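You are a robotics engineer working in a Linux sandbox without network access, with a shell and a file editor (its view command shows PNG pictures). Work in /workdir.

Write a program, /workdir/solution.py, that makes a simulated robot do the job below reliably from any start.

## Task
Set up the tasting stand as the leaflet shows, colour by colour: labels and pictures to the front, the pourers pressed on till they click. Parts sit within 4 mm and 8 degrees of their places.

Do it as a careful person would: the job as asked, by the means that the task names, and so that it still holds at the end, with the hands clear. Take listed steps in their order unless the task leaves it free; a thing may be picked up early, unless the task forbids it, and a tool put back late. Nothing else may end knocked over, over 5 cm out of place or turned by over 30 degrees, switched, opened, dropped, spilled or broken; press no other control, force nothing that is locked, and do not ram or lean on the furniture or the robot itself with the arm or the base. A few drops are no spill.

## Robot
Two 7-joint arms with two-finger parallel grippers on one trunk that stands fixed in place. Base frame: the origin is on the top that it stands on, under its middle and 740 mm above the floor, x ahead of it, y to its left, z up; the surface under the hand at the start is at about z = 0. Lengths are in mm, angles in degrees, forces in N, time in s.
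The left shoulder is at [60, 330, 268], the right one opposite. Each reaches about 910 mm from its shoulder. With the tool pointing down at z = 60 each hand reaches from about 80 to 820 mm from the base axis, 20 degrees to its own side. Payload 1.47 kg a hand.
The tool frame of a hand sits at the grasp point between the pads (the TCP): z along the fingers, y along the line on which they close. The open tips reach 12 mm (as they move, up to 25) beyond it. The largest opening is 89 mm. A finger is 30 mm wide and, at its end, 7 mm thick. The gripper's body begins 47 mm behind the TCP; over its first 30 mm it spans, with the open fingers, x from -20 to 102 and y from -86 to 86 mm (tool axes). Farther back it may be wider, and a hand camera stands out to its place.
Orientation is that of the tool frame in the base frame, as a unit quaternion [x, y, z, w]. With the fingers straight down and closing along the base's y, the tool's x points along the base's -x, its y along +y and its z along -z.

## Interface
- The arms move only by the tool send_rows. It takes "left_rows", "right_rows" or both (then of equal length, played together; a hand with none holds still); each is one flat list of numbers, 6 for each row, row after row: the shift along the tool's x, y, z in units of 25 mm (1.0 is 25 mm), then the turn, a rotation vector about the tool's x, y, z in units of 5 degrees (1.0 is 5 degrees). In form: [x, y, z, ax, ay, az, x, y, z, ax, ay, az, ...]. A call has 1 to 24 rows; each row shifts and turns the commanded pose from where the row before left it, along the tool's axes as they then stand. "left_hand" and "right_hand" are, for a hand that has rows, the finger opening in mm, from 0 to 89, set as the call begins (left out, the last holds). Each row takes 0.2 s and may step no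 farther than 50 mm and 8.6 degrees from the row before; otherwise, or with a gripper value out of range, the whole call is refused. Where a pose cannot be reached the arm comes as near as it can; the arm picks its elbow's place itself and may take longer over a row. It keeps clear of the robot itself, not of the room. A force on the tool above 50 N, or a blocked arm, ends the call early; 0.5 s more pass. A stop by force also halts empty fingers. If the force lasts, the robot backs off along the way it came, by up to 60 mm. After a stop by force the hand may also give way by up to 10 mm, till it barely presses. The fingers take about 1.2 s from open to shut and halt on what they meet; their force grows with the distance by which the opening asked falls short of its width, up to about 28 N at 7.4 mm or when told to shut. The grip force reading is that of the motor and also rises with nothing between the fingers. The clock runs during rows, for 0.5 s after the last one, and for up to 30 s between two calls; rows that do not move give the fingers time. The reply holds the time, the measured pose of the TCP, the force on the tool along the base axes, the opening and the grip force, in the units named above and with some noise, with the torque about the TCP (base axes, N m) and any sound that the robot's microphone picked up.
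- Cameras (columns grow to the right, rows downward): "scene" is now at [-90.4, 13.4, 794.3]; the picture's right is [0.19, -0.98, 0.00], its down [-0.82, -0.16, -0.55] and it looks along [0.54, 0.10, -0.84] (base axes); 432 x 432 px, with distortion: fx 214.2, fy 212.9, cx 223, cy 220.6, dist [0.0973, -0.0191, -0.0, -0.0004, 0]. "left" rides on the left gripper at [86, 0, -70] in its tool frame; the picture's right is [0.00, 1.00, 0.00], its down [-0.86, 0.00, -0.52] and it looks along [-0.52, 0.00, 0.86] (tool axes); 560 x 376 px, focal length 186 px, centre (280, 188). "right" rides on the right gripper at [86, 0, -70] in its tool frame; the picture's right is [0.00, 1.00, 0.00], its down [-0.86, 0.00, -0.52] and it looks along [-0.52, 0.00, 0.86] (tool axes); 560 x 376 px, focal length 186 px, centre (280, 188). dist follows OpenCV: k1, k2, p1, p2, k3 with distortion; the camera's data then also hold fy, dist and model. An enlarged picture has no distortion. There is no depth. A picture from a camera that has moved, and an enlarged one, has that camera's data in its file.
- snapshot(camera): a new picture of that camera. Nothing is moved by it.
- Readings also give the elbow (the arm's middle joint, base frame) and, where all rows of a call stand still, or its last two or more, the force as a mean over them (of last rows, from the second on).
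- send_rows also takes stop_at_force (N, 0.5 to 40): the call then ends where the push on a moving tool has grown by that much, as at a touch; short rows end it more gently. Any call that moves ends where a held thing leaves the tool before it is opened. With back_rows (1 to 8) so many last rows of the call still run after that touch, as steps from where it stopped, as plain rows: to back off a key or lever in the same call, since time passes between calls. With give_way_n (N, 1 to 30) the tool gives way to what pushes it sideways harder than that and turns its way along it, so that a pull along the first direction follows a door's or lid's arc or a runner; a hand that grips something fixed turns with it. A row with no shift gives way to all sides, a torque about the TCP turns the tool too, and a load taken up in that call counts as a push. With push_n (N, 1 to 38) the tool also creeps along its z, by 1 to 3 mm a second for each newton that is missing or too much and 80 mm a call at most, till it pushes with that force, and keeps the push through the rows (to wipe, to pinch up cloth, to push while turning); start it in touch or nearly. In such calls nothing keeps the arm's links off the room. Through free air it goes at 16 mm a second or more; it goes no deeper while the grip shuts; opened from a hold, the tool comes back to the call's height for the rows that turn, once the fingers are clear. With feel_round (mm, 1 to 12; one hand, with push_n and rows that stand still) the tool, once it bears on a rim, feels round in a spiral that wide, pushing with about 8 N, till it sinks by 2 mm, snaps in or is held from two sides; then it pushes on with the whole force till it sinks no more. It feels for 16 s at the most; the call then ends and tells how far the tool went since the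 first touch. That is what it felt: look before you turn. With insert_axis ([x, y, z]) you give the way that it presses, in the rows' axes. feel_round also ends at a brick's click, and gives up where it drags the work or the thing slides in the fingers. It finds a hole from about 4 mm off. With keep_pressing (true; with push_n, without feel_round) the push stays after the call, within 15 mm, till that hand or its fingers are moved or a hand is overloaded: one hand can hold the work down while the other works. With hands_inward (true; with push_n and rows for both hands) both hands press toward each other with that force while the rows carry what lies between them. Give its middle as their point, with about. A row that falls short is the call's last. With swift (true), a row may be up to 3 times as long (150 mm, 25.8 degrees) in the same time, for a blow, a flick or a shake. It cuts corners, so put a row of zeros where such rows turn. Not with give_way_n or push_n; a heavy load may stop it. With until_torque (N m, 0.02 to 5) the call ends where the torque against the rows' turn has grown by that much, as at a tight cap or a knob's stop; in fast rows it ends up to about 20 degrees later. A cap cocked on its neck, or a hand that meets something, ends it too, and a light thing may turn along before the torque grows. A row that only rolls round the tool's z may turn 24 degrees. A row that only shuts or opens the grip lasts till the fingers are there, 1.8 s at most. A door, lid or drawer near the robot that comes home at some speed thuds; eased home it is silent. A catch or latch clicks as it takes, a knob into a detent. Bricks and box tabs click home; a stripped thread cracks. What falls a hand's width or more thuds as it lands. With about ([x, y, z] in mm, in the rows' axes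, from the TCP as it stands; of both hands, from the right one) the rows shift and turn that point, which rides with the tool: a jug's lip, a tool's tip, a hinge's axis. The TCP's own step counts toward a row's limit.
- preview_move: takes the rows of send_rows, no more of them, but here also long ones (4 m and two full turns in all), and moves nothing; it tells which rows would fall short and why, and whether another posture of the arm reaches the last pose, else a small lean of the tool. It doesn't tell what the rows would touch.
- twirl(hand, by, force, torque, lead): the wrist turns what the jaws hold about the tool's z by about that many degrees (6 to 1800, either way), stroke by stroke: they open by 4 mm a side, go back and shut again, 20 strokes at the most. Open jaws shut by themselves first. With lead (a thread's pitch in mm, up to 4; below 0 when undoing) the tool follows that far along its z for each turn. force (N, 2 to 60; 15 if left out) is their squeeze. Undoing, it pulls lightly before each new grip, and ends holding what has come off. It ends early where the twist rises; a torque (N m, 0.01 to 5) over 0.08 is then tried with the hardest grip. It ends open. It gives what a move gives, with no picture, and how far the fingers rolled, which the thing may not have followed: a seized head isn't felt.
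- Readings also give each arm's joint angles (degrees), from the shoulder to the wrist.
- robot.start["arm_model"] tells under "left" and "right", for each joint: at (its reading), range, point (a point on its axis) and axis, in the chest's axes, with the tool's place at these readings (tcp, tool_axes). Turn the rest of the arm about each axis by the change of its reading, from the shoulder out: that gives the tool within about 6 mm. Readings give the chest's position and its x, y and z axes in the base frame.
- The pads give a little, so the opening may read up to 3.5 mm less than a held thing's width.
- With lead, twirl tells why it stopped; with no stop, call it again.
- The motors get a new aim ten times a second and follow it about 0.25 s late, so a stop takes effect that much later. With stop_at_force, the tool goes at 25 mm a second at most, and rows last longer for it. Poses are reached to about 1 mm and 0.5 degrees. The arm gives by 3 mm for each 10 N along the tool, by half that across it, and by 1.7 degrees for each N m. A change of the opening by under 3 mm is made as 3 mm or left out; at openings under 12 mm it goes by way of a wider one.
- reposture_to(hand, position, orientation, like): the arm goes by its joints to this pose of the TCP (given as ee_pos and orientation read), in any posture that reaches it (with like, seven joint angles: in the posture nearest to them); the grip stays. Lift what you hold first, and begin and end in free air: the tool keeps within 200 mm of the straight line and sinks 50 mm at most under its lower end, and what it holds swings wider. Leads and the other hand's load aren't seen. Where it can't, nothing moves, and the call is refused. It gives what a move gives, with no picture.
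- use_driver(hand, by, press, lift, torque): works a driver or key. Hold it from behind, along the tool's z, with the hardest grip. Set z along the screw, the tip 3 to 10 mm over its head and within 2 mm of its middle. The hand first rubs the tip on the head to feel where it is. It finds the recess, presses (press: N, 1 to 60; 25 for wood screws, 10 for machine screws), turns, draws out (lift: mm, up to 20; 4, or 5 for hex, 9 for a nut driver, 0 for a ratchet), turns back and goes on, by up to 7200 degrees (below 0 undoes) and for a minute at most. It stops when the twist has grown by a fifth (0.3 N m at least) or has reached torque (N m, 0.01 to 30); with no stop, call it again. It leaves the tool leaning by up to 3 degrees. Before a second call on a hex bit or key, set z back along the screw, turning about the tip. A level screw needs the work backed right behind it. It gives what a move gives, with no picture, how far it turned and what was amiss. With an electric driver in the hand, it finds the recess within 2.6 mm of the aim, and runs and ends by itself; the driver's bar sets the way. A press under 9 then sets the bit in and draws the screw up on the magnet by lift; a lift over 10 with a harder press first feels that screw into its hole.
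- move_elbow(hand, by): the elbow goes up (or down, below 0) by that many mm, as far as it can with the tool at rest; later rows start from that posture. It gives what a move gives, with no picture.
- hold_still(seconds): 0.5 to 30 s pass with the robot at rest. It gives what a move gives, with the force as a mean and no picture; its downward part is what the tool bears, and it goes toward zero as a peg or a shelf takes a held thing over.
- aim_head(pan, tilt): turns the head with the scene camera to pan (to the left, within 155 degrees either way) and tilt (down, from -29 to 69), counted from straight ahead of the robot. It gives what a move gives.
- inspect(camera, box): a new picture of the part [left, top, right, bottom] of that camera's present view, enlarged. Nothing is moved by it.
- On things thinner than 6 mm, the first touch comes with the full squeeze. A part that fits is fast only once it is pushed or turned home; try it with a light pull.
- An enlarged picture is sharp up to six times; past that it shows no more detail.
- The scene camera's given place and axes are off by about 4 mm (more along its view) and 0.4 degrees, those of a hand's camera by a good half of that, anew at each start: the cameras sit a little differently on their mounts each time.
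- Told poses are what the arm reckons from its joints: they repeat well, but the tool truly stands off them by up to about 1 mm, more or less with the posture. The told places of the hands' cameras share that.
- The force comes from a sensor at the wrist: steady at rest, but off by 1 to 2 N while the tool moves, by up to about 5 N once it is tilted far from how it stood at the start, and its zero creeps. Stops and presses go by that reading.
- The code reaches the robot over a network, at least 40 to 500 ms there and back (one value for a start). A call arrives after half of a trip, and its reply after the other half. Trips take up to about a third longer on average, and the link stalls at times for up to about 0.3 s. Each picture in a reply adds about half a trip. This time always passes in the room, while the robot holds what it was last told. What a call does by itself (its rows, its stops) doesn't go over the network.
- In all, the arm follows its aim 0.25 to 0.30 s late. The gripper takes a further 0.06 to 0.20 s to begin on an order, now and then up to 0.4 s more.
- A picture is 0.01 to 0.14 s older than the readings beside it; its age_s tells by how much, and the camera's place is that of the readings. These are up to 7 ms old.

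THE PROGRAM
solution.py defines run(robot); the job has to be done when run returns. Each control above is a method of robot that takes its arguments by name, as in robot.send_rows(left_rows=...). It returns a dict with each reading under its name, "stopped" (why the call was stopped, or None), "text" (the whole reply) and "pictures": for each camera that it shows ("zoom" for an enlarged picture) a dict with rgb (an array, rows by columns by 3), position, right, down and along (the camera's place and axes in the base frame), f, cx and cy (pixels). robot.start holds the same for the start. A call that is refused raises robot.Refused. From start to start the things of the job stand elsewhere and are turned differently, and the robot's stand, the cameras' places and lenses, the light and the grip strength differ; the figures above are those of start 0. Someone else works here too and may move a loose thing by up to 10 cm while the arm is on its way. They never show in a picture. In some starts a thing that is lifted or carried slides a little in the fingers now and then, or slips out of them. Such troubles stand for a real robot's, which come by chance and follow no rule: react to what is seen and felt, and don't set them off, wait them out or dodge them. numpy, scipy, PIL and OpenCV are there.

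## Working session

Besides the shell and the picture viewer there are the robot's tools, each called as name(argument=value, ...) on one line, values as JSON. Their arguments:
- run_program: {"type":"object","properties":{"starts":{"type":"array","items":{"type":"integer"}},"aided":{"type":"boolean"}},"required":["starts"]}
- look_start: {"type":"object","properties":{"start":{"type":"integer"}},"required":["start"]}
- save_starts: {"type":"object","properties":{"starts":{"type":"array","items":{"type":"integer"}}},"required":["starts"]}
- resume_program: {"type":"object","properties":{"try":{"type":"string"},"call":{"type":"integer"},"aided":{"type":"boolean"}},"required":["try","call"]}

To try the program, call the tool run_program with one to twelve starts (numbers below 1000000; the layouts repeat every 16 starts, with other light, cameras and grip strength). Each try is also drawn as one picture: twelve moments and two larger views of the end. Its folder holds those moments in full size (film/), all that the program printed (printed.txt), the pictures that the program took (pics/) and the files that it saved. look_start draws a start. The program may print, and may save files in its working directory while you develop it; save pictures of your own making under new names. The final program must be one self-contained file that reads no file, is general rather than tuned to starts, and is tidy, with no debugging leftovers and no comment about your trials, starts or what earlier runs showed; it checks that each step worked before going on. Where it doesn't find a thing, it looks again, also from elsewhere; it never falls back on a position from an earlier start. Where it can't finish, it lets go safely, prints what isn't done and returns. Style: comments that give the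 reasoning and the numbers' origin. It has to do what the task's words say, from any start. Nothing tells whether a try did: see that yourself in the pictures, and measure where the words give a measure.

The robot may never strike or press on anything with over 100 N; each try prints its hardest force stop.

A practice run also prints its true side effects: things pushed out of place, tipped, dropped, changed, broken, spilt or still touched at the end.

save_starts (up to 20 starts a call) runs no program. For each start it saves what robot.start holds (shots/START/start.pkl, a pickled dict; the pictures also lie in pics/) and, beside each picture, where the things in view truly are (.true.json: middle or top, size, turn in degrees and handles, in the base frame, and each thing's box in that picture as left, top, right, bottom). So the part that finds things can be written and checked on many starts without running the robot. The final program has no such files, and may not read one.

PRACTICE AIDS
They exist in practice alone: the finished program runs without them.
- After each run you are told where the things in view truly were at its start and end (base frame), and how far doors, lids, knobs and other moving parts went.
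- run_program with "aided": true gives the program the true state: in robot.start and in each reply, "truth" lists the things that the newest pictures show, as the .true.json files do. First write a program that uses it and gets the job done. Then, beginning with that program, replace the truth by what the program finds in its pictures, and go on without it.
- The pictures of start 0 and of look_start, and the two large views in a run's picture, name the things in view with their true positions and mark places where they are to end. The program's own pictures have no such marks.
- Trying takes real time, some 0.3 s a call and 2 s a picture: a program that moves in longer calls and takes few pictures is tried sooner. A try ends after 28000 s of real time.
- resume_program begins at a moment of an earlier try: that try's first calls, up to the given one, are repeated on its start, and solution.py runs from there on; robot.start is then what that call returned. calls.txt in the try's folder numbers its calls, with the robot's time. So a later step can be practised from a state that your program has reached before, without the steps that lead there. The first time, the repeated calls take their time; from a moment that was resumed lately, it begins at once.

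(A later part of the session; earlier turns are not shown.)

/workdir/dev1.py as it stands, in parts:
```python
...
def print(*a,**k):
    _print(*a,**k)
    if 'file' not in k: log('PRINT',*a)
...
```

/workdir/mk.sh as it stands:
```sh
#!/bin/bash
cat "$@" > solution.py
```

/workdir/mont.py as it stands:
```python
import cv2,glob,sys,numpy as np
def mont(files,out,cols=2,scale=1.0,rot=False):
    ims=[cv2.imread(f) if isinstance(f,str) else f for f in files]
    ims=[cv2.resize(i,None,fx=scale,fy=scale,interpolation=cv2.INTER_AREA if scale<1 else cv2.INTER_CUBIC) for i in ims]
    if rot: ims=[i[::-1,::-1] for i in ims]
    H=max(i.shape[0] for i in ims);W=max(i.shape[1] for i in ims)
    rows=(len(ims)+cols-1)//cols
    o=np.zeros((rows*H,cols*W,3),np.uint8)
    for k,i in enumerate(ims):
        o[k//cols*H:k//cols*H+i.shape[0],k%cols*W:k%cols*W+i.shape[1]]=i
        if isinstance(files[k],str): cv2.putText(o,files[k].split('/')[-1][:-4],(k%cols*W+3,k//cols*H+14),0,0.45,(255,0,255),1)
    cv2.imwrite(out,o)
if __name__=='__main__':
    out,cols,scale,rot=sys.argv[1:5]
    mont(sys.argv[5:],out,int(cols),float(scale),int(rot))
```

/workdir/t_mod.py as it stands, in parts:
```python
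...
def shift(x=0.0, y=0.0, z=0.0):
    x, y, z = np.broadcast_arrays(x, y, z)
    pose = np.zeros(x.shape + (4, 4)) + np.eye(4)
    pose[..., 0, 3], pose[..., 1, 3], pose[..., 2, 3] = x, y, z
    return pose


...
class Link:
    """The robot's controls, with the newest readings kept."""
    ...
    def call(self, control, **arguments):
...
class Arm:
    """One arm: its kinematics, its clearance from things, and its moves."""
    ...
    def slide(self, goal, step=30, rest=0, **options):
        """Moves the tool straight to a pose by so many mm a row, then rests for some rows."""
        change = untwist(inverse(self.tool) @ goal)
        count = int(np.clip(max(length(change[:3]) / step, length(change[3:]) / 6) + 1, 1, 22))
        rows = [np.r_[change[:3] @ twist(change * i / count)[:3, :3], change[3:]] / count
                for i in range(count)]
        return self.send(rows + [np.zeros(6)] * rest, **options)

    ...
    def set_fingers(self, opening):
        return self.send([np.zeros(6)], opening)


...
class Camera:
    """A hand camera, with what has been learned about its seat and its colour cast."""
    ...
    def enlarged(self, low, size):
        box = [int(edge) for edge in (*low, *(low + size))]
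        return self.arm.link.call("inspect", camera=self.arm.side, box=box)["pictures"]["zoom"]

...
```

```bash
cd /workdir && cat src/j_job.py dev0.py dev1.py lg.py sv.py pl.sh t7.py dv.py ed.py
```

```text
# ------------------------------------------------------------------------------ the job

STEPS = (Bottle, Pourer, Cup, Tile)     # in the leaflet's order
MOST_ATTEMPTS = 10      # for one part; a lying one takes up to three if all goes well


class Job:
    def __init__(self, robot):
        self.world = World()
        self.world.parts = [kind("black" if kind is Pourer else colour)
                            for kind in STEPS for colour in COLOURS]
        self.body = Body(robot, self.world)
        self.lookout = Lookout(self.body)

    def free_columns(self, part):
        """The columns into which a part may go.

        A pourer fits any bottle that has none. The outer ones are the easiest to get at,
        so they are kept for last.
        """
        world = self.world
        if not isinstance(part, Pourer):
            return [part.colour]
        return sorted((colour for colour in world.columns
                       if world.seated(Bottle, colour) and not world.seated(Pourer, colour)),
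                      key=lambda colour: abs(world.columns[colour]))

    def plan(self, part, to_seat):
        """The next transfer for a part (None if no hand gets at it), and whether it seats it.

        A detour over a bare spot is taken if it is cheaper with what then remains to do:
        seating a part that stands costs about 2, standing one up from a good place about 4.
        """
        body, best, seats_it, total = self.body, None, False, BUDGET + 6
        # The front of a lying part isn't known for sure, but a round one has none.
        if to_seat and (part.upright or not part.symmetry):
            goals = self.world.seat(part, self.free_columns(part)[0]) @ ALL_ROUND
            goals = goals[:1] if part.symmetry else goals
            if plan := plan_transfer(body, part, goals, np.zeros(len(goals))):
                best, seats_it, total = plan, True, plan.cost
        for planner, remains in ((plan_standing_up, 2), (plan_laying_out, 6)):
            if best and (part.upright or part.laid_out):    # no second detour
                break
            if total - remains > 1 and (plan := planner(body, part, min(total - remains, BUDGET))):
                best, seats_it, total = plan, False, plan.cost + remains
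        return best, seats_it

    def settle_in(self, part):
        """Counts a part as seated if it already stands in its seat the right way round."""
        colour = self.world.column_under(part)
        turn = wrap(heading(part.pose[:, 0]) - heading(self.world.stand[:, 0]))
        if colour not in self.free_columns(part) or (part.symmetry and abs(turn) > 8):
            return False
        if isinstance(part, Pourer) and not part.clicked:
            press_home(self.body, part)
            if not part.clicked:
                raise Setback(f"the {part} has not clicked")
        part.column = colour
        return True

    def advance(self, part, to_seat):
        """Takes a part once: into its seat if it can, else to where it is easier to take."""
        # The camera of the hand that will take it shares that arm's errors.
        plan, _ = self.plan(part, to_seat)
        views = self.lookout.study(part, plan.arm if plan else self.body.working)
        if self.settle_in(part):
            return
        plan, seats_it = self.plan(part, to_seat)
        part.hemmed_in = plan is None
        if part.hemmed_in:
            raise Setback(f"no hand can get at the {part}")
        handling = Handling(self.lookout, part, plan)
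        try:
            handling.take(views)
            if seats_it:
                handling.set_in(self.free_columns(part)[0])
            else:
                handling.set_down(plan.goal)
                part.laid_out = not part.upright
        except Setback:
            handling.back_out()
            raise

    def in_the_way(self, part):
        """A loose part that has to be set aside before this one can be seated, or None."""
        world = self.world
        others = [other for other in world.loose() if other.attempts < MOST_ATTEMPTS
                  and other.failures <= part.failures + 1]
        # What lies on the stand or against it blocks a seat, or is walled in as the stand fills.
        for other in others:
            outline = np.concatenate(other.pieces(0))
            gap = distance([world.stand_solid()], outline).min()
            if gap < (2 if other.upright else 25):
                return other
        near = [other for other in others
                if other is not part and length(other.middle - part.middle) < 110]
        if part.hemmed_in and near:
            part.hemmed_in = False
            return min(near, key=lambda other: length(other.middle - part.middle))
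        return None

    def attempt(self, part):
        """Brings a part one move nearer to its seat, or clears the way for that."""
        world, lookout = self.world, self.lookout
        moved = part
        try:
            if world.unsure:
                world.unsure = False
                lookout.take_stock(lookout.look_round(world.stand[:3, 3]))
            lookout.search(part)
            moved = self.in_the_way(part) or part
            self.advance(moved, to_seat=moved is part)
        except Setback as setback:
            print(setback)
            moved.failures += 1
        moved.attempts += 1

    def next_part(self):
        """The part whose turn it is. Within a step, those that stand go first and make room."""
        waiting = [part for part in self.world.parts if not part.column
                   and part.attempts < MOST_ATTEMPTS and self.free_columns(part)]
        return min(waiting, default=None, key=lambda part: (
            STEPS.index(type(part)), part.failures, part.pose is None or not part.upright))

    def work(self):
        self.lookout.find_surroundings()
        self.lookout.survey()
        while part := self.next_part():
            self.attempt(part)
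            if type(self.next_part()) is not type(part):    # a step is done: check it
                self.lookout.inspect()


def run(robot):
    job = Job(robot)
    for stage in (job.work, job.body.withdraw):
        try:
            stage()
        except Setback as setback:
            print(setback)
    undone = [str(part) for part in job.world.parts if not part.column]
    print("Not done: " + ", ".join(undone) if undone else "The tasting stand is set up.")

import pickle, os, time
def xyy(T): return [round(float(x),1) for x in (T[0,3],T[1,3],bearing(T[1,0],T[0,0]))]
TRUTH={}; TAG=['']; NV=[0]
LOG=open('log.txt','w')
def log(*a): print(*a,file=LOG,flush=True)
_call=Link.call; NC=[0]
def call(self,control,**a):
    try: r=_call(self,control,**a)
    except Setback as e: log('REFUSED',e); raise
    NC[0]+=1
    for t in (r.get('truth') or []):
        k=t['name']
        if 'pourer' in k and 'board' not in k:
            same=[n for n in TRUTH if n.startswith('black pourer') and length(np.array(TRUTH[n]['centre'])-t['centre'])<8]
            k=same[0] if same else k+str(len(TRUTH))
        TRUTH[k]=t
    if control in('send_rows','reposture_to'):
        h=a.get('hand') or ('left' if 'left_rows' in a else 'right')
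        log(NC[0],round(r['clock'],1),control,h,r[h+'_ee_pos'],'F',r[h+'_force'],'w',r[h+'_grip_width'],r[h+'_finger_force'],np.round(r[h+'_joint angles']).astype(int).tolist(),
            ('dq %.0f'%np.abs(np.array(a['like'])-r[h+'_joint angles']).max()) if 'like' in a else {k:v for k,v in a.items() if 'rows' not in k},r['stopped'] or '')
    return r
Link.call=call
_vi=View.__init__
os.makedirs('views',exist_ok=True)
def vi(self,camera,picture):
    _vi(self,camera,picture); NV[0]+=1; self.number=NV[0]
    rd={k:v for k,v in camera.arm.link.readings.items() if k not in('pictures','arm_model','truth')}
    pickle.dump(dict(side=camera.arm.side,picture={**picture,'rgb':cv2.imencode('.png',picture['rgb'])[1]},readings=rd,tag=TAG[0],truth=dict(TRUTH),seat=camera.seat,cast=camera.cast,call=NC[0]),open('views/%03d.pkl'%NV[0],'wb'))
    log('view',NV[0],TAG[0])
View.__init__=vi
def true_part(t):
    n=t['name']; cls={'bottle':Bottle,'cup':Cup,'pourer':Pourer,'tile':Tile}.get(n.split()[-1])
    if cls: return cls(n.split()[0],shift(*t['centre'])@spin('z',t['yaw'])@spin('y',t.get('tilt',0) or 0)@shift(z=-cls.height/2))
def flat(t): return shift(*t['centre'][:2])@spin('z',t['yaw'])
def truth_near(p):
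    c=[t for t in NOW if t['name'].startswith(p.colour) and t['name'].endswith(p.kind)]
    t=min(c,key=lambda t:length(p.middle-t['centre'])) if c else None
    return None if t and p.kind=='pourer' and length(p.middle-t['centre'])>40 else t
NOW=[]
np.set_printoptions(suppress=True)
_call1=Link.call
def call1(self,control,**a):
    r=_call1(self,control,**a)
    if r.get('truth'): NOW[:]=r['truth']
    for l in r.get('text','').split('\n'):
        if l.startswith('heard'): log('   >>',l[:200],'Fz',max(r['left_force'][2],r['right_force'][2]))
    return r
Link.call=call1
_slide=Arm.slide
def slide(self,goal,*a,**k):
    r=_slide(self,goal,*a,**k); log('      off',(self.tool[:3,3]-goal[:3,3]).round(1)); return r
Arm.slide=slide
_print=print
def print(*a,**k):
    _print(*a,**k)
    if 'file' not in k: log('PRINT',*a)
def vs(p):
    t=truth_near(p) if p.pose is not None else None
    return 'err %s tilt %d/%d yaw %.0f/%.0f'%((p.middle-t['centre']).round(1),lean(p.pose),t['tilt'],xyy(p.pose)[2],t['yaw']) if t else ''
def wrapm(cls,name,before=None,after=None):
    f=getattr(cls,name)
    def g(self,*a,**k):
        old=TAG[0]; TAG[0]=name+' '+' '.join(str(x) for x in (*a,getattr(self,'part',0)) if isinstance(x,Part))
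        if before: before(self,*a)
        try: r=f(self,*a,**k)
        finally: TAG[0]=old
        if after: after(self,r,*a)
        return r
    setattr(cls,name,g)
def state(job):
    w=job.world
    return dict(readings={k:v for k,v in job.body.link.readings.items() if k not in('pictures','arm_model','truth')},world={k:v for k,v in w.__dict__.items() if k!='parts'},parts=[(type(p).__name__,p.__dict__) for p in w.parts],cams=[(c.seat,c.cast) for c in job.body.cameras.values()],working=job.body.working and job.body.working.side)
def save_state(job,*a): pickle.dump(state(job),open('views/state%04d.pk'%NC[0],'wb'))
def plan_str(part,plan):
    g=plan.grasp; return '%s cost %.1f w %d open %d tilt %.0f tcp %s goal %s lean %d'%(plan.arm.side,plan.cost,plan.width,plan.opening,180-lean(g),g[:3,3].round(),plan.goal[:3,3].round(),lean(plan.goal))
for n in('find_surroundings','look_over_table','look_round','calibrate','glance','inspect'): wrapm(Lookout,n)
wrapm(Lookout,'take_stock',save_state,lambda j,r,v:log('stock: missing',[str(p) for p in j.world.parts if p.pose is None]))
wrapm(Job,'advance',lambda j,p:(save_state(j),log('=== advance',p,'call',NC[0],'view',NV[0]+1,'cpu %d'%time.process_time())))
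wrapm(Lookout,'study',None,lambda j,r,p,a:log('  studied',vs(p)))
wrapm(Handling,'take',lambda h,v:(save_state(h),log('  plan',plan_str(h.part,h.plan))))
wrapm(Handling,'look_in_hand',None,lambda h,r:log('  held',vs(h.part)))
wrapm(Handling,'set_in',None,lambda h,r,c:log('  set',vs(h.part)))
wrapm(Handling,'back_out',lambda h:log('BACK OUT'))
wrapm(Lookout,'survey',None,lambda j,r:(save_state(j),log('found',[round(float(p.debug[0]),2) if p.pose is not None else None for p in j.world.parts])))
import sys,re
run=sys.argv[1]; pat=sys.argv[2] if len(sys.argv)>2 else None
L=open(f'runs/{run}/log.txt').read().split('\n')
on=pat is None
for l in L:
    if l.startswith('=== ') and pat: on=bool(re.search(pat,l))
    if not on: continue
    if pat is None and (re.match(r'\d+ \d+\.\d ',l) or l.startswith(('view','left_','right_','chest','head pan','clock','prints'))): continue
    l=re.sub(r'np\.float\d+\(([-\d.e]+)\)',lambda m:'%.2f'%float(m.group(1)),l)
    l=l.replace('reposture_to','rp').replace('send_rows','sr').replace('(left hand): the force on the tool changed by as much as was asked','touch').replace('(right hand): the force on the tool changed by as much as was asked','touch')
    l=re.sub(r'; the commanded.*','',l); l=re.sub(r' +',' ',l).replace(', ',',').replace('-0. ','0 ').replace('-0.]','0]').replace(' 0. ',' 0 ')
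    if l.startswith(('left_','right_','chest','head pan','clock')): continue
    print(l[:220])
import sys,pickle,cv2
from mont import mont
run=sys.argv[1]; cols=int(sys.argv[2]); ims=[]
for n in sys.argv[3:]:
    d=pickle.load(open(f'runs/{run}/views/{int(n):03d}.pkl','rb')); im=cv2.imdecode(d['picture']['rgb'],1)[...,::-1]
    im=cv2.resize(im,(560,376),interpolation=cv2.INTER_AREA); cv2.putText(im,n+' '+d['tag'],(3,14),0,0.45,(255,0,255),1); ims.append(im)
mont(ims,'v/a.png',cols,0.85 if cols>2 else 1)
#!/bin/bash
export OMP_NUM_THREADS=1; A=(); B=(); i=0; for x in "$@"; do if (( i++ % 2 )); then B+=($x); else A+=($x); fi; done
python t7.py "${A[@]}" > /tmp/a.txt 2>&1 & python t7.py "${B[@]}" > /tmp/b.txt 2>&1; wait; cat /tmp/a.txt /tmp/b.txt | tr -s ' ' | sed 's/\. / /g; s/\.\]/]/g; s/\[ /[/g'
# offline rehearsal of the planning
from dv import *
import sys,os
def world_of(s):
    if not s.isdigit(): return restore(s)
    s=int(s); f=f'runs/sim{s}/views/state0000.pk'
    if not os.path.exists(f):
        V,c=calibrated(s,['survey']); r=FakeRobot(); r.start=V[-1].arm.link.readings; job=Job(r); w=job.world
        w.room,w.stand,w.boards,w.leaflet=c['room2'],c['stand'],c['boards'],c['leaflet']; w.surveyed=True; w.doubt=8
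        w.columns=read_columns(V,w.stand); find_parts(V,w,w.parts)
        tiles = np.array([p.middle for p in w.parts if isinstance(p, Tile) and p.pose is not None]).reshape(-1, 3)
        w.rack = min((b @ spin("z", turn) for b in w.boards for turn in (0, 180)),key=lambda rack: length(carry(inverse(rack), tiles)[:, :2] - RAILS.mean(0)).sum())
        os.makedirs(os.path.dirname(f)); pickle.dump(dict(readings=r.start,world={k:v for k,v in w.__dict__.items() if k!='parts'},parts=[(type(p).__name__,p.__dict__) for p in w.parts],cams=[(np.eye(4),0)]*2,working=None),open(f,'wb'))
    return restore(f'sim{s}')
for s in sys.argv[1:]:
    job=world_of(s); w=job.world; print('##',s); worst=0
    for a in job.body.arms: job.body.link.readings[a.side+'_joint angles']=job.body.rest_posture(a)
    while part:=job.next_part():
        if part.pose is None: print(part,'missing'); part.attempts=99; continue
        p=job.in_the_way(part) or part; t=time.time(); pl,seats=job.plan(p,p is part); p.attempts+=1; p.hemmed_in=pl is None
        if not pl: p.failures+=1; p.attempts+=2; print(p,'NO PLAN',p.middle.round(),'%.0fs'%(time.time()-t)); continue
        g=pl.grasp
        if not seats or not p.upright or pl.cost>3.2: print(p,p.middle.round(),'lean %d:'%lean(p.pose),'%s %.1f w%d o%d tilt %.0f roll %.0f %s -> %s lean %d'%(pl.arm.side,pl.cost,pl.width,pl.opening,180-lean(g),np.degrees(np.arcsin((p.pose@g)[2,1])),g[:3,3].round(),'seat' if seats else pl.goal[:3,3].round(),lean(pl.goal)),pl.posture.round().astype(int),'%.0fs'%(time.time()-t))
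        job.body.working=pl.arm; place=pl.goal@g
        job.body.link.readings[job.body.other(pl.arm).side+'_joint angles']=job.body.rest_posture(job.body.other(pl.arm))
        job.body.link.readings[pl.arm.side+'_joint angles']=pl.posture
        if seats: p.column=job.free_columns(p)[0]
        p.pose=pl.goal; p.laid_out=not p.upright
import pickle,time,json,glob,numpy as np,cv2
from t_mod import *
from mont import mont
class FakeRobot: pass
def start_views(s):
    r=FakeRobot(); r.start=pickle.load(open(f'shots/{s}/start.pkl','rb')); L=Link(r); V=[]
    for side in ('left','right'):
        c=Camera(Arm(L,side)); v=View(c,r.start['pictures'][side]); c.learn_cast([v]); V.append(v)
    return V
def xyy(T): return [round(float(x),1) for x in (T[0,3],T[1,3],bearing(T[1,0],T[0,0]))]
def draw(im,v,solid,col):
    C=corners(solid)
    for i in range(8):
        for j in range(i):
            if bin(i^j).count('1')==1:
                P=np.linspace(C[i],C[j],40); ok=carry(inverse(v.pose),P)[:,2]>15; u=v.pixels(P)
                if ok.sum()>1: cv2.polylines(im,[np.int32(u[ok]*8)],False,col,1,cv2.LINE_AA,3)
def load(run,tags=None,nums=None):
    V=[]; cams={}
    for f in sorted(glob.glob(f'runs/{run}/views/*.pkl')):
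        n=int(f[-7:-4])
        if nums is not None and n not in nums: continue
        d=pickle.load(open(f,'rb'))
        if tags and not any(t in d['tag'] for t in tags): continue
        r=FakeRobot(); r.start=d['readings']; arm=Arm(Link(r),d['side'])
        c=cams.setdefault(d['side'],Camera(arm)); c.arm=arm; c.cast=d['cast']; c.seat=d['seat']
        v=View(c,{**d['picture'],'rgb':cv2.imdecode(d['picture']['rgb'],1)}); v.tag=d['tag']; v.truth=d['truth']; v.number=n; v.side=d['side']; v.arm=arm; V.append(v)
    return V
def true_part(t):
    n=t['name']; cls={'bottle':Bottle,'cup':Cup,'pourer':Pourer,'tile':Tile}.get(n.split()[-1])
    if cls: return cls(n.split()[0],shift(*t['centre'])@spin('z',t['yaw'])@spin('y',t.get('tilt',0) or 0)@shift(z=-cls.height/2))
def flat(t): return shift(*t['centre'][:2])@spin('z',t['yaw'])
def bgr(v): return v.rgb[...,::-1].copy()
RUNS={2:'011_start2',**{s:f'012_start{s}' for s in (0,3,5,6,9,10,15)}}
def recast(V):
    for side in('left','right'):
        W=[v for v in V if v.side==side]
        if W:
            W[0].camera.learn_cast([v for v in W if v.tag in('survey','room','stand')] or W)
            for v in W: v.maps.clear()
PAL={'yellow':(0,255,255),'orange':(0,100,255),'green':(0,255,0),'blue':(255,160,0),'oak':(30,60,110),'pine':(150,190,210),'grey':(128,128,128),'navy':(160,0,0)}
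def classes(v):
    im=sum(v.shows(k)[...,None]*np.array(c) for k,c in PAL.items()); b=v.shows('black')[...,None]
    return (im*(1-0.6*b)+0.6*b*np.array([255,0,255])).astype(np.uint8)
def calibrated(s,tags):
    c=pickle.load(open('cal.pkl','rb'))[s]; V=load(RUNS[s],tags)
    for v in V:
        i=int(v.side=='right'); v.camera.seat=c['seats'][i]; v.camera.cast=c['casts'][i]
    return V,c
def part_of(v):
    x,y=map(float,v.tag.split()[-2:])
    return min((p for p in map(true_part,v.truth.values()) if p),key=lambda p:length(p.middle[:2]-(x,y)))
def rect(v,pose,xr,zr,k=8,g=5):
    x=np.arange(xr[0],xr[1],1/k); z=np.arange(zr[1],zr[0],-1/k); X,Z=np.meshgrid(x,z)
    P=carry(pose,np.stack([X,0*X,Z],-1).reshape(-1,3)); q=v.pixels(P).reshape(*X.shape,2).astype('f4')
    im=cv2.remap(bgr(v),q,None,cv2.INTER_CUBIC); im=(255*(im/255.)**0.75).astype(np.uint8); ov=im.copy()
    for a in range(-200,200,g):
        c=(0,0,255) if a%(2*g)==0 else (255,200,0)
        cv2.line(ov,(int((a-xr[0])*k),0),(int((a-xr[0])*k),9999),c,1); y=int((zr[1]-a)*k); cv2.line(ov,(0,y),(9999,y),c,1)
        if a%(2*g)==0: cv2.putText(im,str(a),(2,y-2),0,0.4,(0,0,255)); cv2.putText(im,str(a),(int((a-xr[0])*k)+2,12),0,0.4,(0,0,255))
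    return cv2.addWeighted(im,0.78,ov,0.22,0)
def facing(v,pose):
    e=carry(inverse(pose),[v.eye])[0]; return pose@spin('z',bearing(e[1],e[0])+90), e
def make_world(c):
    w=World(); w.room,w.stand,w.boards,w.leaflet=c['room'],c['stand'],c['boards'],c['leaflet']; w.surveyed=True
    w.parts=[k(c) for k in (Bottle,Cup,Tile) for c in COLOURS]+[Pourer('black') for _ in range(4)]
    for p,T in zip(w.parts,c.get('parts',[])): p.pose=T
    return w
def all_truth(s): return pickle.load(open(sorted(glob.glob(f'runs/{RUNS[s]}/views/*.pkl'))[-1],'rb'))['truth']
def truth_of(p,T):
    c=[t for t in T.values() if t['name'].startswith(p.colour) and t['name'].endswith(p.kind)]
    return min(c,key=lambda t:length(p.middle-t['centre'])) if c else None
import t_mod
t_mod.log=lambda*a:None
def restore(run,call=None,readings=None):
    fs=sorted(glob.glob(f'runs/{run}/views/state*.pk')); f=fs[0] if call is None else [f for f in fs if int(f[-7:-3])<=call][-1]
    st=pickle.load(open(f,'rb')); r=FakeRobot(); r.start=st.get('readings') or pickle.load(open(f'runs/{run}/views/019.pkl','rb'))['readings']; job=Job(r)
    job.world.__dict__.update(st['world'])
    job.world.parts=[globals()[k](d['colour']) for k,d in st['parts']]
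    for p,(k,d) in zip(job.world.parts,st['parts']): p.__dict__.update(d)
    for c,(seat,cast) in zip(job.body.cameras.values(),st['cams']): c.seat,c.cast=seat,cast
    job.left,job.right=job.body.arms
    job.body.working={'left':job.left,'right':job.right}.get(st['working']); job.cams=st['cams']
    return job
def views_of(job,run,tags=None,nums=None):
    V=load(run,tags,nums)
    for v in V: v.camera.seat,v.camera.cast=job.cams[int(v.side=='right')]
    return V

def sub(f,a,b):
    f='src/'+f+'.py' if '.' not in f else f
    s=open(f).read(); assert s.count(a)==1,(f,a,s.count(a)); open(f,'w').write(s.replace(a,b))
def between(f,a,b,new):
    """replace from the start of a up to (not including) b; b=None: to the end"""
    f='src/'+f+'.py' if '.' not in f else f
    s=open(f).read(); assert s.count(a)==1,(f,a,s.count(a)); i=s.index(a); j=len(s) if b is None else s.index(b,i+1)
    open(f,'w').write(s[:i]+new+s[j:])
```

```bash
cd /workdir && python lg.py 016_start4 "pourer call (363|396)" | head -80; ls runs/016_start4 | head -20
```

```text
=== advance black pourer call 363 view 97 cpu 111
364 571.3 rp left [443.1,-149.6,111.4] F [-1.0,-0.9,0.5] w 36.9 0.1 [50,26,4,109,-21,31,-80] dq 3 
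view 97 study black pourer
366 574.2 rp left [426.7,-150.0,111.8] F [-0.8,-0.7,0.3] w 36.9 0.0 [36,37,13,87,12,62,16] dq 1 
view 98 study black pourer
study black pourer 0.77 (0.77,0.83)
 studied err [ 0.2 0.1 -1. ] tilt 91/90 yaw -90/-177
 plan left cost 6.8 w 28 open 46 tilt 90 tcp [-18. 5. 9.] goal [432. 56. 126.] lean 0
368 576.1 sr left [426.9,-149.9,111.9] F [-0.9,-0.6,0.3] w 45.6 0.0 [36,37,13,87,12,62,16] {'left_hand': 46.0} 
369 579.6 rp left [416.4,-201.2,89.1] F [-0.6,-0.6,0.5] w 45.6 0.0 [77,38,-22,93,1,43,154] dq 1 
view 99 glance 
gone [(0.82,'yellow tile'),(0.86,'orange tile'),(0.98,'black pourer')] 3
view 100 take black pourer
hover 0.66 [ 0.1 0.3 -0.7 0.4 0 0 ]
372 581.4 sr left [418.5,-200.4,74.1] F [-0.8,-0.5,0.5] w 45.6 0.0 [77,39,-22,94,1,41,153] {} 
 off [-0.9 0.4 -0.3]
373 583.4 sr left [428.5,-199.9,40.2] F [-0.8,-0.4,0.4] w 45.6 0.1 [75,44,-21,93,2,38,152] {'stop_at_force': 8} 
 off [ 0.2 0.3 -0.4]
374 584.8 sr left [428.3,-200.0,41.3] F [-1.0,-0.4,0.8] w 20.5 3.5 [75,44,-21,93,2,38,152] {'left_hand': 19.0} 
375 586.0 sr left [428.3,-200.0,40.4] F [-1.0,-0.3,0.1] w 36.9 0.1 [75,44,-21,93,2,38,152] {'left_hand': 37.0} 
376 587.9 sr left [407.5,-200.9,117.9] F [-0.7,-0.9,0.3] w 36.9 0.1 [79,35,-23,94,0,46,154] {} 
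 off [-0.3 0.3 0.2]
BACK OUT
377 589.9 sr left [408.2,-202.5,167.7] F [-0.7,-0.5,0.1] w 36.9 0.1 [79,31,-23,90,-1,52,153] {} 
 off [ 0.7 -1.6 -0.2]
PRINT the black pourer was not between the fingers
378 594.4 rp left [373.2,-206.0,237.0] F [-0.7,-0.8,0.4] w 36.9 0.0 [66,27,-2,81,-14,70,-33] dq 3 
379 596.0 sr left [373.1,-206.0,237.1] F [-0.7,-0.7,0.3] w 88.9 0.0 [66,27,-2,81,-14,70,-33] {'left_hand': 89.0} 
view 101 look_round 
385 600.9 rp left [391.5,-132.9,237.3] F [-0.6,-0.5,0.3] w 88.9 0.0 [56,9,-1,109,-4,49,130] dq 2 
view 102 look_round 
391 604.7 rp left [482.4,-141.5,236.8] F [-0.8,-0.7,0.2] w 88.9 0.0 [41,33,3,72,13,76,23] dq 1 
view 103 look_round 
gone [(0.24,'green bottle'),(0.49,'blue bottle'),(0.61,'yellow cup')] 9
stock: missing []
=== advance black pourer call 396 view 104 cpu 114
397 607.8 rp left [433.9,-176.5,115.4] F [-0.8,-0.4,0.4] w 88.9 0.0 [51,55,6,52,-6,89,-3] dq 2 
view 104 study black pourer
399 611.8 rp left [444.1,-204.2,115.8] F [-0.6,-0.5,0.7] w 88.9 0.0 [54,34,-2,93,12,40,146] dq 1 
view 105 study black pourer
study black pourer 0.73 (0.73,0.84)
 studied err [-0.3 -0.3 0.7] tilt 89/90 yaw 139/-177
 plan left cost 6.8 w 28 open 46 tilt 60 tcp [-17. 0 13.] goal [432. 56. 126.] lean 0
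401 614.1 sr left [444.3,-204.3,115.3] F [-0.8,-0.5,0.3] w 46.0 0.1 [54,34,-2,93,12,40,146] {'left_hand': 46.0} 
402 615.6 rp left [428.8,-196.6,91.3] F [-1.0,-0.5,0.6] w 46.0 0.1 [58,31,-6,105,46,27,108] dq 1 
view 106 glance 
gone [(0.68,'black pourer'),(0.77,'blue tile'),(0.78,'yellow tile')] 4
view 107 take black pourer
hover 0.7 [ 0.1 0.2 0.4 0 0 0. ]
405 617.4 sr left [427.9,-196.9,74.9] F [-0.7,-0.7,0.4] w 46.0 0.1 [57,33,-4,105,48,25,106] {} 
 off [-0.4 -0.2 -0.7]
406 619.5 sr left [428.0,-196.4,40.8] F [-1.0,-0.4,0.3] w 46.0 0.0 [55,37,-2,104,51,22,102] {'stop_at_force': 8} 
 off [0.4 0.4 0.2]
407 621.1 sr left [427.8,-196.7,40.8] F [-0.7,-0.8,0.6] w 19.4 5.2 [56,37,-2,104,50,22,103] {'left_hand': 19.0} 
408 622.3 sr left [427.8,-196.7,40.7] F [-0.7,-0.8,0.4] w 36.9 0.1 [56,37,-2,104,50,22,103] {'left_hand': 37.0} 
409 624.1 sr left [428.7,-196.4,120.8] F [-0.9,-0.7,0.2] w 36.9 0.0 [59,28,-8,105,42,30,112] {} 
 off [-0.5 0.2 0.1]
BACK OUT
410 626.1 sr left [428.8,-195.9,170.6] F [-0.8,-0.6,0.2] w 36.9 0.0 [60,24,-10,104,38,35,117] {} 
 off [ 0.1 0.5 -0.2]
PRINT the black pourer was not between the fingers
411 629.9 rp left [366.0,-203.4,237.2] F [-0.8,-0.8,0.2] w 36.9 0.0 [66,25,-2,83,-14,68,-35] dq 4 
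412 631.5 sr left [366.1,-203.3,236.9] F [-0.8,-0.7,0.4] w 88.5 0.1 [66,25,-2,83,-14,68,-35] {'left_hand': 89.0} 
view 108 look_round 
418 636.7 rp left [419.4,-133.4,240.8] F [-0.8,-0.5,0.7] w 88.5 0.0 [50,16,1,96,5,60,146] dq 2 
view 109 look_round 
424 640.8 rp left [478.1,-144.3,237.4] F [-1.0,-0.6,0.6] w 88.5 0.1 [42,33,3,70,13,77,21] dq 1 
view 110 look_round 
stock stand 0.86
gone [(0.23,'green bottle'),(0.48,'blue bottle'),(0.59,'yellow cup')] 9
stock: missing []
calls.txt
film
film.png
log.txt
pics
printed.txt
solution.py
views
```

```bash
cd /workdir && python sv.py 016_start4 2 99 100 106 107 && grep -n "hand': 19.0" runs/016_start*/log.txt | cut -c1-170 | head -30; ls runs/016_start4/film
```

```text
runs/016_start4/log.txt:374:260 421.9 send_rows left [391.8, -266.1, 35.7] F [-0.7, -0.4, 0.6] w 27.7 22.4 [57, 56, 6, 64, -6, 60, 125] {'left_hand': 19.0} 
runs/016_start4/log.txt:443:295 470.5 send_rows left [385.5, -176.3, 36.1] F [-0.8, -0.2, 0.2] w 27.7 27.2 [52, 39, 7, 95, -6, 47, 89] {'left_hand': 19.0} 
runs/016_start4/log.txt:521:334 518.6 send_rows left [460.9, -259.8, 37.3] F [-0.5, -0.6, 0.2] w 27.7 27.5 [51, 56, 7, 66, -7, 50, 0] {'left_hand': 19.0} 
runs/016_start4/log.txt:607:374 584.8 send_rows left [428.3, -200.0, 41.3] F [-1.0, -0.4, 0.8] w 20.5 3.5 [75, 44, -21, 93, 2, 38, 152] {'left_hand': 19.0} 
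runs/016_start4/log.txt:642:407 621.1 send_rows left [427.8, -196.7, 40.8] F [-0.7, -0.8, 0.6] w 19.4 5.2 [56, 37, -2, 104, 50, 22, 103] {'left_hand': 19.0} 
runs/016_start4/log.txt:678:440 661.0 send_rows left [427.1, -198.8, 38.2] F [-0.6, -0.8, 0.7] w 20.5 3.2 [46, 39, 8, 99, 11, 28, -45] {'left_hand': 19.0} 
runs/016_start4/log.txt:714:473 698.4 send_rows left [427.4, -198.9, 40.6] F [-1.1, -0.3, 2.9] w 20.1 4.0 [42, 39, 13, 101, 6, 26, 138] {'left_hand': 19.0} 
runs/016_start4/log.txt:750:506 737.8 send_rows left [426.9, -194.4, 40.7] F [-0.8, -1.2, 1.3] w 20.5 3.5 [39, 38, 18, 108, 46, 12, -82] {'left_hand': 19.0} 
runs/016_start4/log.txt:786:539 775.9 send_rows left [427.3, -204.5, 39.3] F [-1.2, -1.3, 1.8] w 20.1 4.0 [54, 45, 1, 85, 1, 47, 146] {'left_hand': 19.0} 
runs/016_start4/log.txt:827:577 825.2 send_rows right [427.5, -190.6, 38.9] F [-1.9, 0.6, 2.1] w 20.5 3.2 [70, 32, -32, 121, -24, 65, 143] {'right_hand': 19.0} 
runs/016_start4/log.txt:866:613 867.8 send_rows left [428.0, -197.5, 40.0] F [-0.8, -1.1, 1.0] w 20.5 2.9 [40, 39, 15, 101, 4, 25, -41] {'left_hand': 19.0} 
runs/016_start4/log.txt:902:646 903.9 send_rows left [428.3, -197.0, 39.6] F [-0.7, -1.3, 0.8] w 20.5 3.9 [40, 39, 15, 101, 4, 25, -41] {'left_hand': 19.0} 
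runs/016_start4/log.txt:938:679 940.2 send_rows left [428.2, -202.8, 39.8] F [-1.3, 0.0, 2.6] w 20.9 3.3 [47, 45, 10, 84, -7, 48, -30] {'left_hand': 19.0} 
runs/016_start7/log.txt:322:226 416.0 send_rows left [342.1, -234.2, 37.1] F [-0.2, 0.0, 0.8] w 28.0 24.1 [58, 44, 7, 86, -6, 50, 72] {'left_hand': 19.0} 
runs/016_start7/log.txt:444:288 508.9 send_rows left [335.3, -143.7, 38.0] F [0.3, 0.1, 0.7] w 27.2 22.2 [45, 31, 16, 110, -13, 41, 86] {'left_hand': 19.0} 
runs/016_start7/log.txt:515:323 583.3 send_rows left [411.3, -228.4, 36.9] F [0.3, 0.2, 0.9] w 27.5 20.9 [54, 50, 6, 75, -6, 55, 74] {'left_hand': 19.0} 
runs/016_start7/log.txt:593:362 638.9 send_rows left [404.9, -138.2, 37.8] F [0.4, 0.1, 0.6] w 28.0 27.1 [48, 35, 6, 101, -5, 44, 129] {'left_hand': 19.0} 
runs/016_start8/log.txt:498:333 525.9 send_rows left [437.6, -220.8, 36.6] F [0.2, 0.0, 0.4] w 27.5 27.2 [52, 52, 6, 71, -6, 57, 115] {'left_hand': 19.0} 
runs/016_start8/log.txt:577:372 572.3 send_rows left [482.9, -115.2, 36.1] F [0.2, -0.3, 0.3] w 27.5 22.9 [41, 41, 7, 91, -6, 48, 4] {'left_hand': 19.0} 
runs/016_start8/log.txt:701:436 650.9 send_rows left [414.9, -133.4, 38.0] F [0.2, 0.2, 0.1] w 28.1 22.4 [46, 36, 8, 100, -6, 45, 32] {'left_hand': 19.0} 
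runs/016_start8/log.txt:762:467 696.7 send_rows left [506.2, -202.0, 39.4] F [0.3, -0.4, 0.2] w 27.5 22.9 [42, 63, 11, 51, -3, 69, -108] {'left_hand': 19.0} 
00_0s.png
01_39s.png
02_111s.png
03_177s.png
04_249s.png
05_345s.png
06_484s.png
07_673s.png
08_873s.png
09_1082s.png
10_1264s.png
11_1423s.png
```

View /workdir/v/a.png

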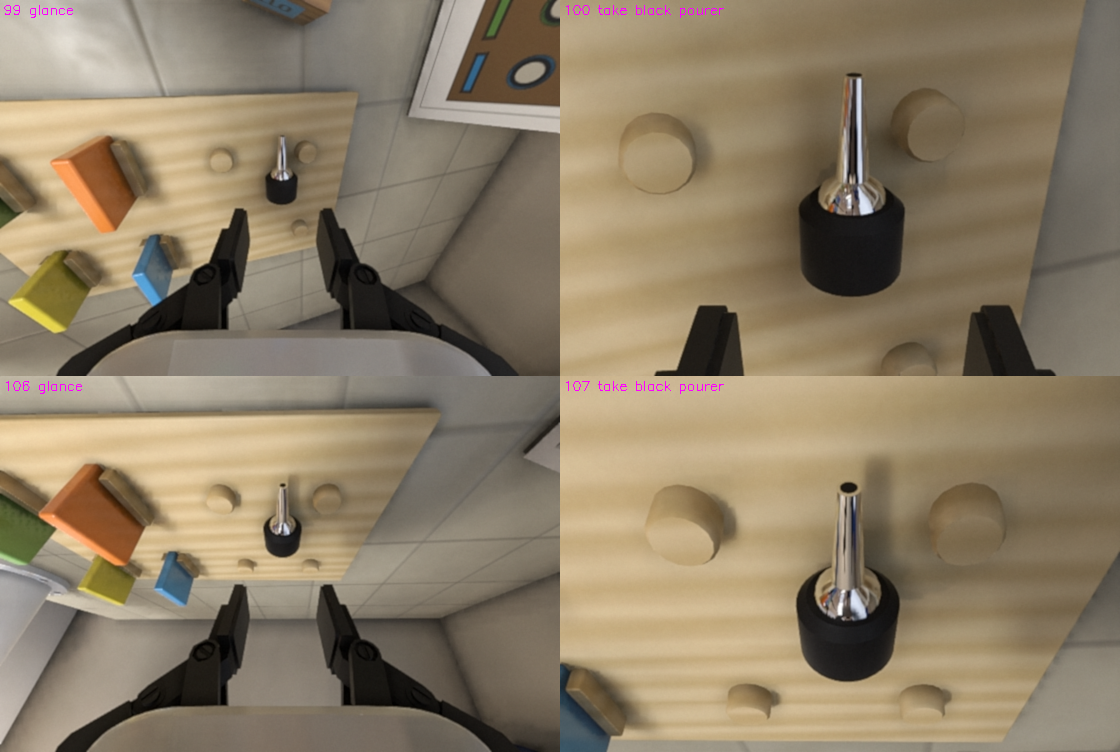

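```bash
cd /workdir && sed -n 372,380p runs/016_start4/log.txt | cut -c1-150; python lg.py 016_start7 "blue cup" | grep -v "^view\|^gone\|^stock\| rp \|^ off" | head -60
```

```text
259 420.5 send_rows left [391.8, -266.0, 35.6] F [-0.6, -0.3, 0.4] w 45.6 0.1 [57, 56, 6, 64, -6, 60, 125] {'stop_at_force': 8} 
      off [ 0.4 -0.1 -0.5]
260 421.9 send_rows left [391.8, -266.1, 35.7] F [-0.7, -0.4, 0.6] w 27.7 22.4 [57, 56, 6, 64, -6, 60, 125] {'left_hand': 19.0} 
261 423.9 send_rows left [391.9, -266.0, 109.4] F [-0.7, -0.4, -0.5] w 27.7 22.1 [57, 51, 6, 61, -5, 68, 124] {} 
      off [-0.1  0.2  0.3]
262 429.9 reposture_to left [293.3, 82.7, 217.3] F [-1.0, -0.5, -0.4] w 27.7 22.5 [47, -25, -1, 143, 0, 62, -144] dq 1 
view 70 set_in black pourer
stand 0.85 [ 0.5 -0.  -0.  -0.  -0.   0. ]
view 71 set_in black pourer
=== advance blue cup call 527 view 151 cpu 220
study blue cup 0.74 (0.74,0.93)
 studied err [-0.8 -0.1 -0.5] tilt 83/85 yaw 154/-93
 plan left cost 5.0 w 39 open 57 tilt 16 tcp [-7. 0 45.] goal [349. 99. 30.] lean 0
537 1037.2 sr left [156.0,505.6,75.9] F [-0.8,-0.7,1.4] w 57.5 0.0 [-37,-5,-24,151,-3,69,116] {'left_hand': 57.5} 
hover 0.67 [ 0.2 0.3 -0.1 0 0. 0 ]
542 1043.8 sr left [73.0,469.2,84.2] F [0.6,-0.1,0.3] w 57.5 0.0 [-54,56,-82,157,55,118,152] {} 
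543 1044.8 sr left [73.0,469.1,84.2] F [0.5,-0.2,0.2] w 57.5 0.1 [-54,56,-82,157,55,118,152] {'stop_at_force': 8} 
544 1046.4 sr left [73.0,469.1,82.9] F [0.5,-0.5,0.3] w 30.8 0.2 [-54,56,-82,157,55,118,152] {'left_hand': 30.5} 
545 1047.8 sr left [73.0,468.8,84.0] F [0.4,-0.4,0.2] w 48.8 0.1 [-54,56,-82,157,55,118,152] {'left_hand': 48.5} 
546 1049.8 sr left [73.1,465.2,163.2] F [0.3,-0.4,0.1] w 48.8 0.0 [-42,57,-104,158,42,129,155] {} 
BACK OUT
547 1052.0 sr left [73.2,464.4,212.9] F [0.5,-0.2,0.2] w 48.8 0.0 [-39,59,-114,155,35,137,156] {} 
PRINT the blue cup was not between the fingers
551 1062.9 sr left [149.3,500.9,237.3] F [-0.5,-0.3,1.4] w 88.8 0.1 [-46,-47,-8,151,-9,89,-79] {'left_hand': 89.0} 
=== advance blue cup call 590 view 160 cpu 234
study blue cup 0.75 (0.75,0.94)
 studied err [-0.9 -0.1 -0.7] tilt 83/85 yaw 160/-93
 plan left cost 5.2 w 39 open 57 tilt 16 tcp [-7. 0 45.] goal [349. 99. 30.] lean 0
600 1152.9 sr left [154.7,506.5,75.0] F [-1.3,-0.5,1.7] w 57.5 0.1 [-36,-5,-25,151,-3,69,116] {'left_hand': 57.5} 
hover 0.69 [ 0.2 0 -0.3 0.5 0 -0.1]
606 1159.6 sr left [72.7,469.7,82.1] F [0.1,-0.6,0.1] w 57.5 0.2 [-53,57,-82,157,55,118,153] {} 
607 1160.6 sr left [72.6,469.7,82.0] F [0.2,-0.3,0.3] w 57.5 0.0 [-53,57,-82,157,56,118,153] {'stop_at_force': 8} 
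608 1162.2 sr left [72.6,469.7,82.0] F [0.1,-0.5,0.2] w 30.8 0.1 [-53,57,-82,157,56,118,153] {'left_hand': 30.5} 
609 1163.6 sr left [72.6,469.7,81.9] F [0.2,-0.6,0.3] w 48.8 0.1 [-53,57,-82,157,56,118,153] {'left_hand': 48.5} 
610 1165.6 sr left [72.8,466.5,162.7] F [0.0,-0.1,0.5] w 48.8 0.1 [-42,57,-104,158,42,129,156] {} 
BACK OUT
611 1167.8 sr left [72.7,466.1,211.9] F [-0.1,-0.4,0.1] w 48.8 0.0 [-41,62,-113,154,35,138,154] {} 
PRINT the blue cup was not between the fingers
615 1177.8 sr left [145.3,507.5,237.3] F [-0.6,-0.5,1.2] w 88.8 0.1 [-47,-46,-9,151,-9,89,-74] {'left_hand': 89.0} 
=== advance blue cup call 652 view 169 cpu 246
study blue cup 0.75 (0.75,0.94)
 studied err [-0.9 -0.1 -0.5] tilt 83/85 yaw 160/-93
 plan left cost 5.4 w 39 open 57 tilt 16 tcp [-7. 0 45.] goal [349. 99. 30.] lean 0
662 1261.9 sr left [155.1,506.0,75.5] F [-1.0,-0.9,1.6] w 57.5 0.1 [-37,-5,-24,151,-3,69,116] {'left_hand': 57.5} 
hover 0.67 [ 0.2 0.3 0 0.3 0 0 ]
668 1269.0 sr left [73.2,469.8,81.1] F [0.2,-0.3,0.5] w 57.5 0.0 [-54,56,-81,157,55,118,153] {} 
669 1270.0 sr left [73.2,469.7,81.1] F [0.3,-0.4,0.4] w 57.5 0.1 [-54,56,-81,157,55,118,153] {'stop_at_force': 8} 
670 1271.6 sr left [73.2,469.7,81.1] F [0.2,-0.2,0.6] w 30.8 0.1 [-54,56,-81,157,55,118,153] {'left_hand': 30.5} 
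671 1273.0 sr left [73.2,469.8,81.1] F [0.1,-0.3,0.5] w 48.8 0.0 [-54,56,-81,157,55,118,153] {'left_hand': 48.5} 
672 1275.0 sr left [73.0,467.2,161.2] F [0.1,-0.2,0.0] w 48.8 0.2 [-43,57,-103,157,43,129,157] {} 
BACK OUT
673 1277.2 sr left [72.9,466.8,210.6] F [-0.1,-0.3,0.5] w 48.8 0.0 [-41,61,-113,154,35,138,154] {} 
PRINT the blue cup was not between the fingers
677 1287.6 sr left [140.3,551.9,227.3] F [-0.6,-0.1,1.5] w 88.8 0.1 [-54,-28,-13,141,-6,89,-96] {'left_hand': 89.0} 
=== advance blue cup call 717 view 178 cpu 259
study blue cup 0.77 (0.77,0.94)
 studied err [-1.1 0 -0.4] tilt 83/85 yaw 170/-93
 plan left cost 5.6 w 39 open 57 tilt 16 tcp [-5. 0 49.] goal [349. 99. 30.] lean 0
726 1378.4 sr left [154.1,507.3,74.5] F [-1.5,-0.8,2.1] w 57.5 0.1 [-36,-4,-25,151,-3,69,116] {'left_hand': 57.5} 
hover 0.66 [ 0.1 0.4 -0.4 0.3 0 0 ]
732 1386.2 sr left [68.7,470.8,68.0] F [0.0,-0.7,0.8] w 57.5 0.1 [-57,57,-77,156,57,117,153] {} 
733 1388.8 sr left [68.9,471.4,24.3] F [-0.1,-0.7,0.4] w 57.5 0.0 [-65,61,-65,152,63,114,150] {'stop_at_force': 8} 
734 1391.0 sr left [68.8,471.4,24.3] F [-0.1,-0.7,0.7] w 39.2 21.7 [-65,61,-65,152,63,114,150] {'left_hand': 30.5} 
735 1392.7 sr left [69.5,470.1,83.6] F [0.1,-0.9,0.1] w 39.2 22.1 [-56,56,-80,156,54,118,154] {} 
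stand 0.78 [ 0.8 0.6 0 0 0 0 ]
741 1406.0 sr left [353.3,96.9,108.8] F [-0.3,0.1,0.8] w 39.2 21.9 [93,7,-55,132,5,60,-7] {} 
inhand 0.36 0.36 [-0.2 0 0.4 0 0.4 0 ]
 held err [ 0 -0.3 0 ] tilt 0/2 yaw 139/-154
743 1408.6 sr left [353.5,97.4,93.0] F [-0.4,-0.3,0.8] w 39.2 21.7 [92,10,-54,132,8,58,-9] {} 
```

```bash
cd /workdir && sed -n 370,377p runs/016_start4/calls.txt | cut -c1-150; cat > e4.py <<'E'
def run(robot):
    link=Link(robot); arm=Arm(link,'left'); cam=Camera(arm); ims=[]
    def note(t):
        r=link.readings; p=[x for x in r.get('truth') or [] if 'pourer' in x['name'] and x['centre'][2]<120 and 'board' not in x['name']]
        print(t,r['left_ee_pos'],r['left_force'],r['left_grip_width'],r['left_finger_force'],[(x['centre'],x['yaw'],x.get('tilt')) for x in p])
    def pic(t):
        im=cam.enlarged(np.array([200,150]),np.array([160,107]))['rgb'].copy(); cv2.putText(im,t,(3,14),0,0.5,(255,0,255)); ims.append(cv2.resize(im,(560,376))); note(t)
    pic('before')
    for o in (30,26,22,19,10):
        arm.set_fingers(o); pic(str(o))
    arm.slide(shift(z=40)@arm.tool,step=10); pic('lift')
    arm.set_fingers(0); pic('shut')
    link.call('hold_still',seconds=2); pic('wait')
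    cv2.imwrite('m.png',np.vstack([np.hstack(ims[i:i+3]) for i in (0,3,6)])[...,::-1])
E
./mk.sh t_mod.py e4.py
```

```text
370 579.7 s snapshot
371 579.9 s inspect
372 581.4 s send_rows
373 583.4 s send_rows
374 584.8 s send_rows
375 586.0 s send_rows
376 587.9 s send_rows
377 589.9 s send_rows
```

resume_program(try="016_start4", call=373, aided=true)

```text
start 4: the program ran to its end; ended at 610 s after 17 calls; force stops 0; side effects: taste pourer is still touched; picture: runs/017_start4/film.png
truly, at the start (base frame, mm): tasting stand middle [318.0, 23.0, 19.0], turned -10.0 degrees; yellow sample bottle middle [351.0, 329.0, 72.0], turned -131.0 degrees; yellow liqueur cup middle [443.0, 405.0, 34.0], turned -56.0 degrees; yellow picture tile middle [252.0, -276.0, 30.0], turned -86.0 degrees; orange sample bottle middle [317.0, 391.0, 72.0], turned 143.0 degrees; orange liqueur cup middle [249.0, 269.0, 34.0], turned 93.0 degrees; orange picture tile middle [316.0, -181.0, 30.0], turned -86.0 degrees; green sample bottle middle [456.0, 195.0, 18.0], turned 107.0 degrees; green picture tile middle [246.0, -186.0, 30.0], turned -86.0 degrees; blue sample bottle middle [589.0, 346.0, 18.0], turned 1.0 degrees; blue picture tile middle [322.0, -271.0, 30.0], turned -86.0 degrees; black pourer middle [436.0, -181.0, 23.0], turned 93.0 degrees; black pourer middle [462.0, -261.0, 36.0], turned -86.0 degrees; black pourer middle [385.0, -176.0, 36.0], turned -86.0 degrees; black pourer middle [392.0, -266.0, 36.0], turned -86.0 degrees; leaflet middle [628.0, 79.0, 133.0], turned -83.0 degrees
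truly, at the end (base frame, mm): tasting stand middle [318.0, 23.0, 19.0], turned -10.0 degrees; yellow sample bottle middle [226.0, 94.0, 77.0], turned -9.0 degrees; yellow liqueur cup middle [443.0, 405.0, 34.0], turned -56.0 degrees; yellow picture tile middle [252.0, -276.0, 30.0], turned -86.0 degrees; orange sample bottle middle [295.0, 82.0, 77.0], turned -13.0 degrees; orange liqueur cup middle [249.0, 269.0, 34.0], turned 93.0 degrees; orange picture tile middle [316.0, -181.0, 30.0], turned -86.0 degrees; green sample bottle middle [363.0, 70.0, 77.0], turned -10.0 degrees; green picture tile middle [246.0, -186.0, 30.0], turned -86.0 degrees; blue sample bottle middle [431.0, 56.0, 77.0], turned -11.0 degrees; blue picture tile middle [322.0, -271.0, 30.0], turned -86.0 degrees; black pourer middle [432.0, -182.0, 62.0], turned -177.0 degrees; black pourer middle [226.0, 94.0, 155.0], turned -24.0 degrees; black pourer middle [363.0, 70.0, 153.0], turned -44.0 degrees; black pourer middle [295.0, 82.0, 153.0], turned 24.0 degrees; pourer board middle [359.0, -223.0, 10.0], turned -86.0 degrees
before [428.6, -200.3, 41.0] [-0.4, -0.4, 0.4] 45.6 0.0 [([431.0, -182.0, 23.0], -177.0, 90)]
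30 [428.6, -200.1, 40.7] [-0.8, -0.7, 0.5] 29.6 0.1 [([432.0, -182.0, 23.0], -177.0, 90)]
26 [428.7, -200.1, 40.8] [-0.8, -0.8, 0.8] 25.8 1.1 [([433.0, -182.0, 22.0], -177.0, 90)]
22 [428.7, -200.1, 40.9] [-0.9, -0.6, 0.8] 22.0 2.2 [([433.0, -182.0, 22.0], -177.0, 90)]
19 [428.7, -200.1, 40.9] [-0.8, -0.7, 0.7] 19.8 4.3 [([433.0, -182.0, 22.0], -177.0, 90)]
10 [428.7, -200.0, 41.1] [-0.9, -0.5, 1.1] 15.6 16.7 [([433.0, -182.0, 22.0], -177.0, 90)]
lift [428.2, -200.3, 80.4] [-1.0, -0.9, 0.2] 15.2 16.3 [([432.0, -182.0, 62.0], -177.0, 90)]
shut [428.4, -200.2, 80.7] [-1.0, -0.8, 0.4] 14.4 27.6 [([432.0, -182.0, 62.0], -177.0, 90)]
wait [428.4, -200.2, 80.7] [-1.0, -0.8, 0.4] 14.4 27.7 [([432.0, -182.0, 62.0], -177.0, 90)]
```

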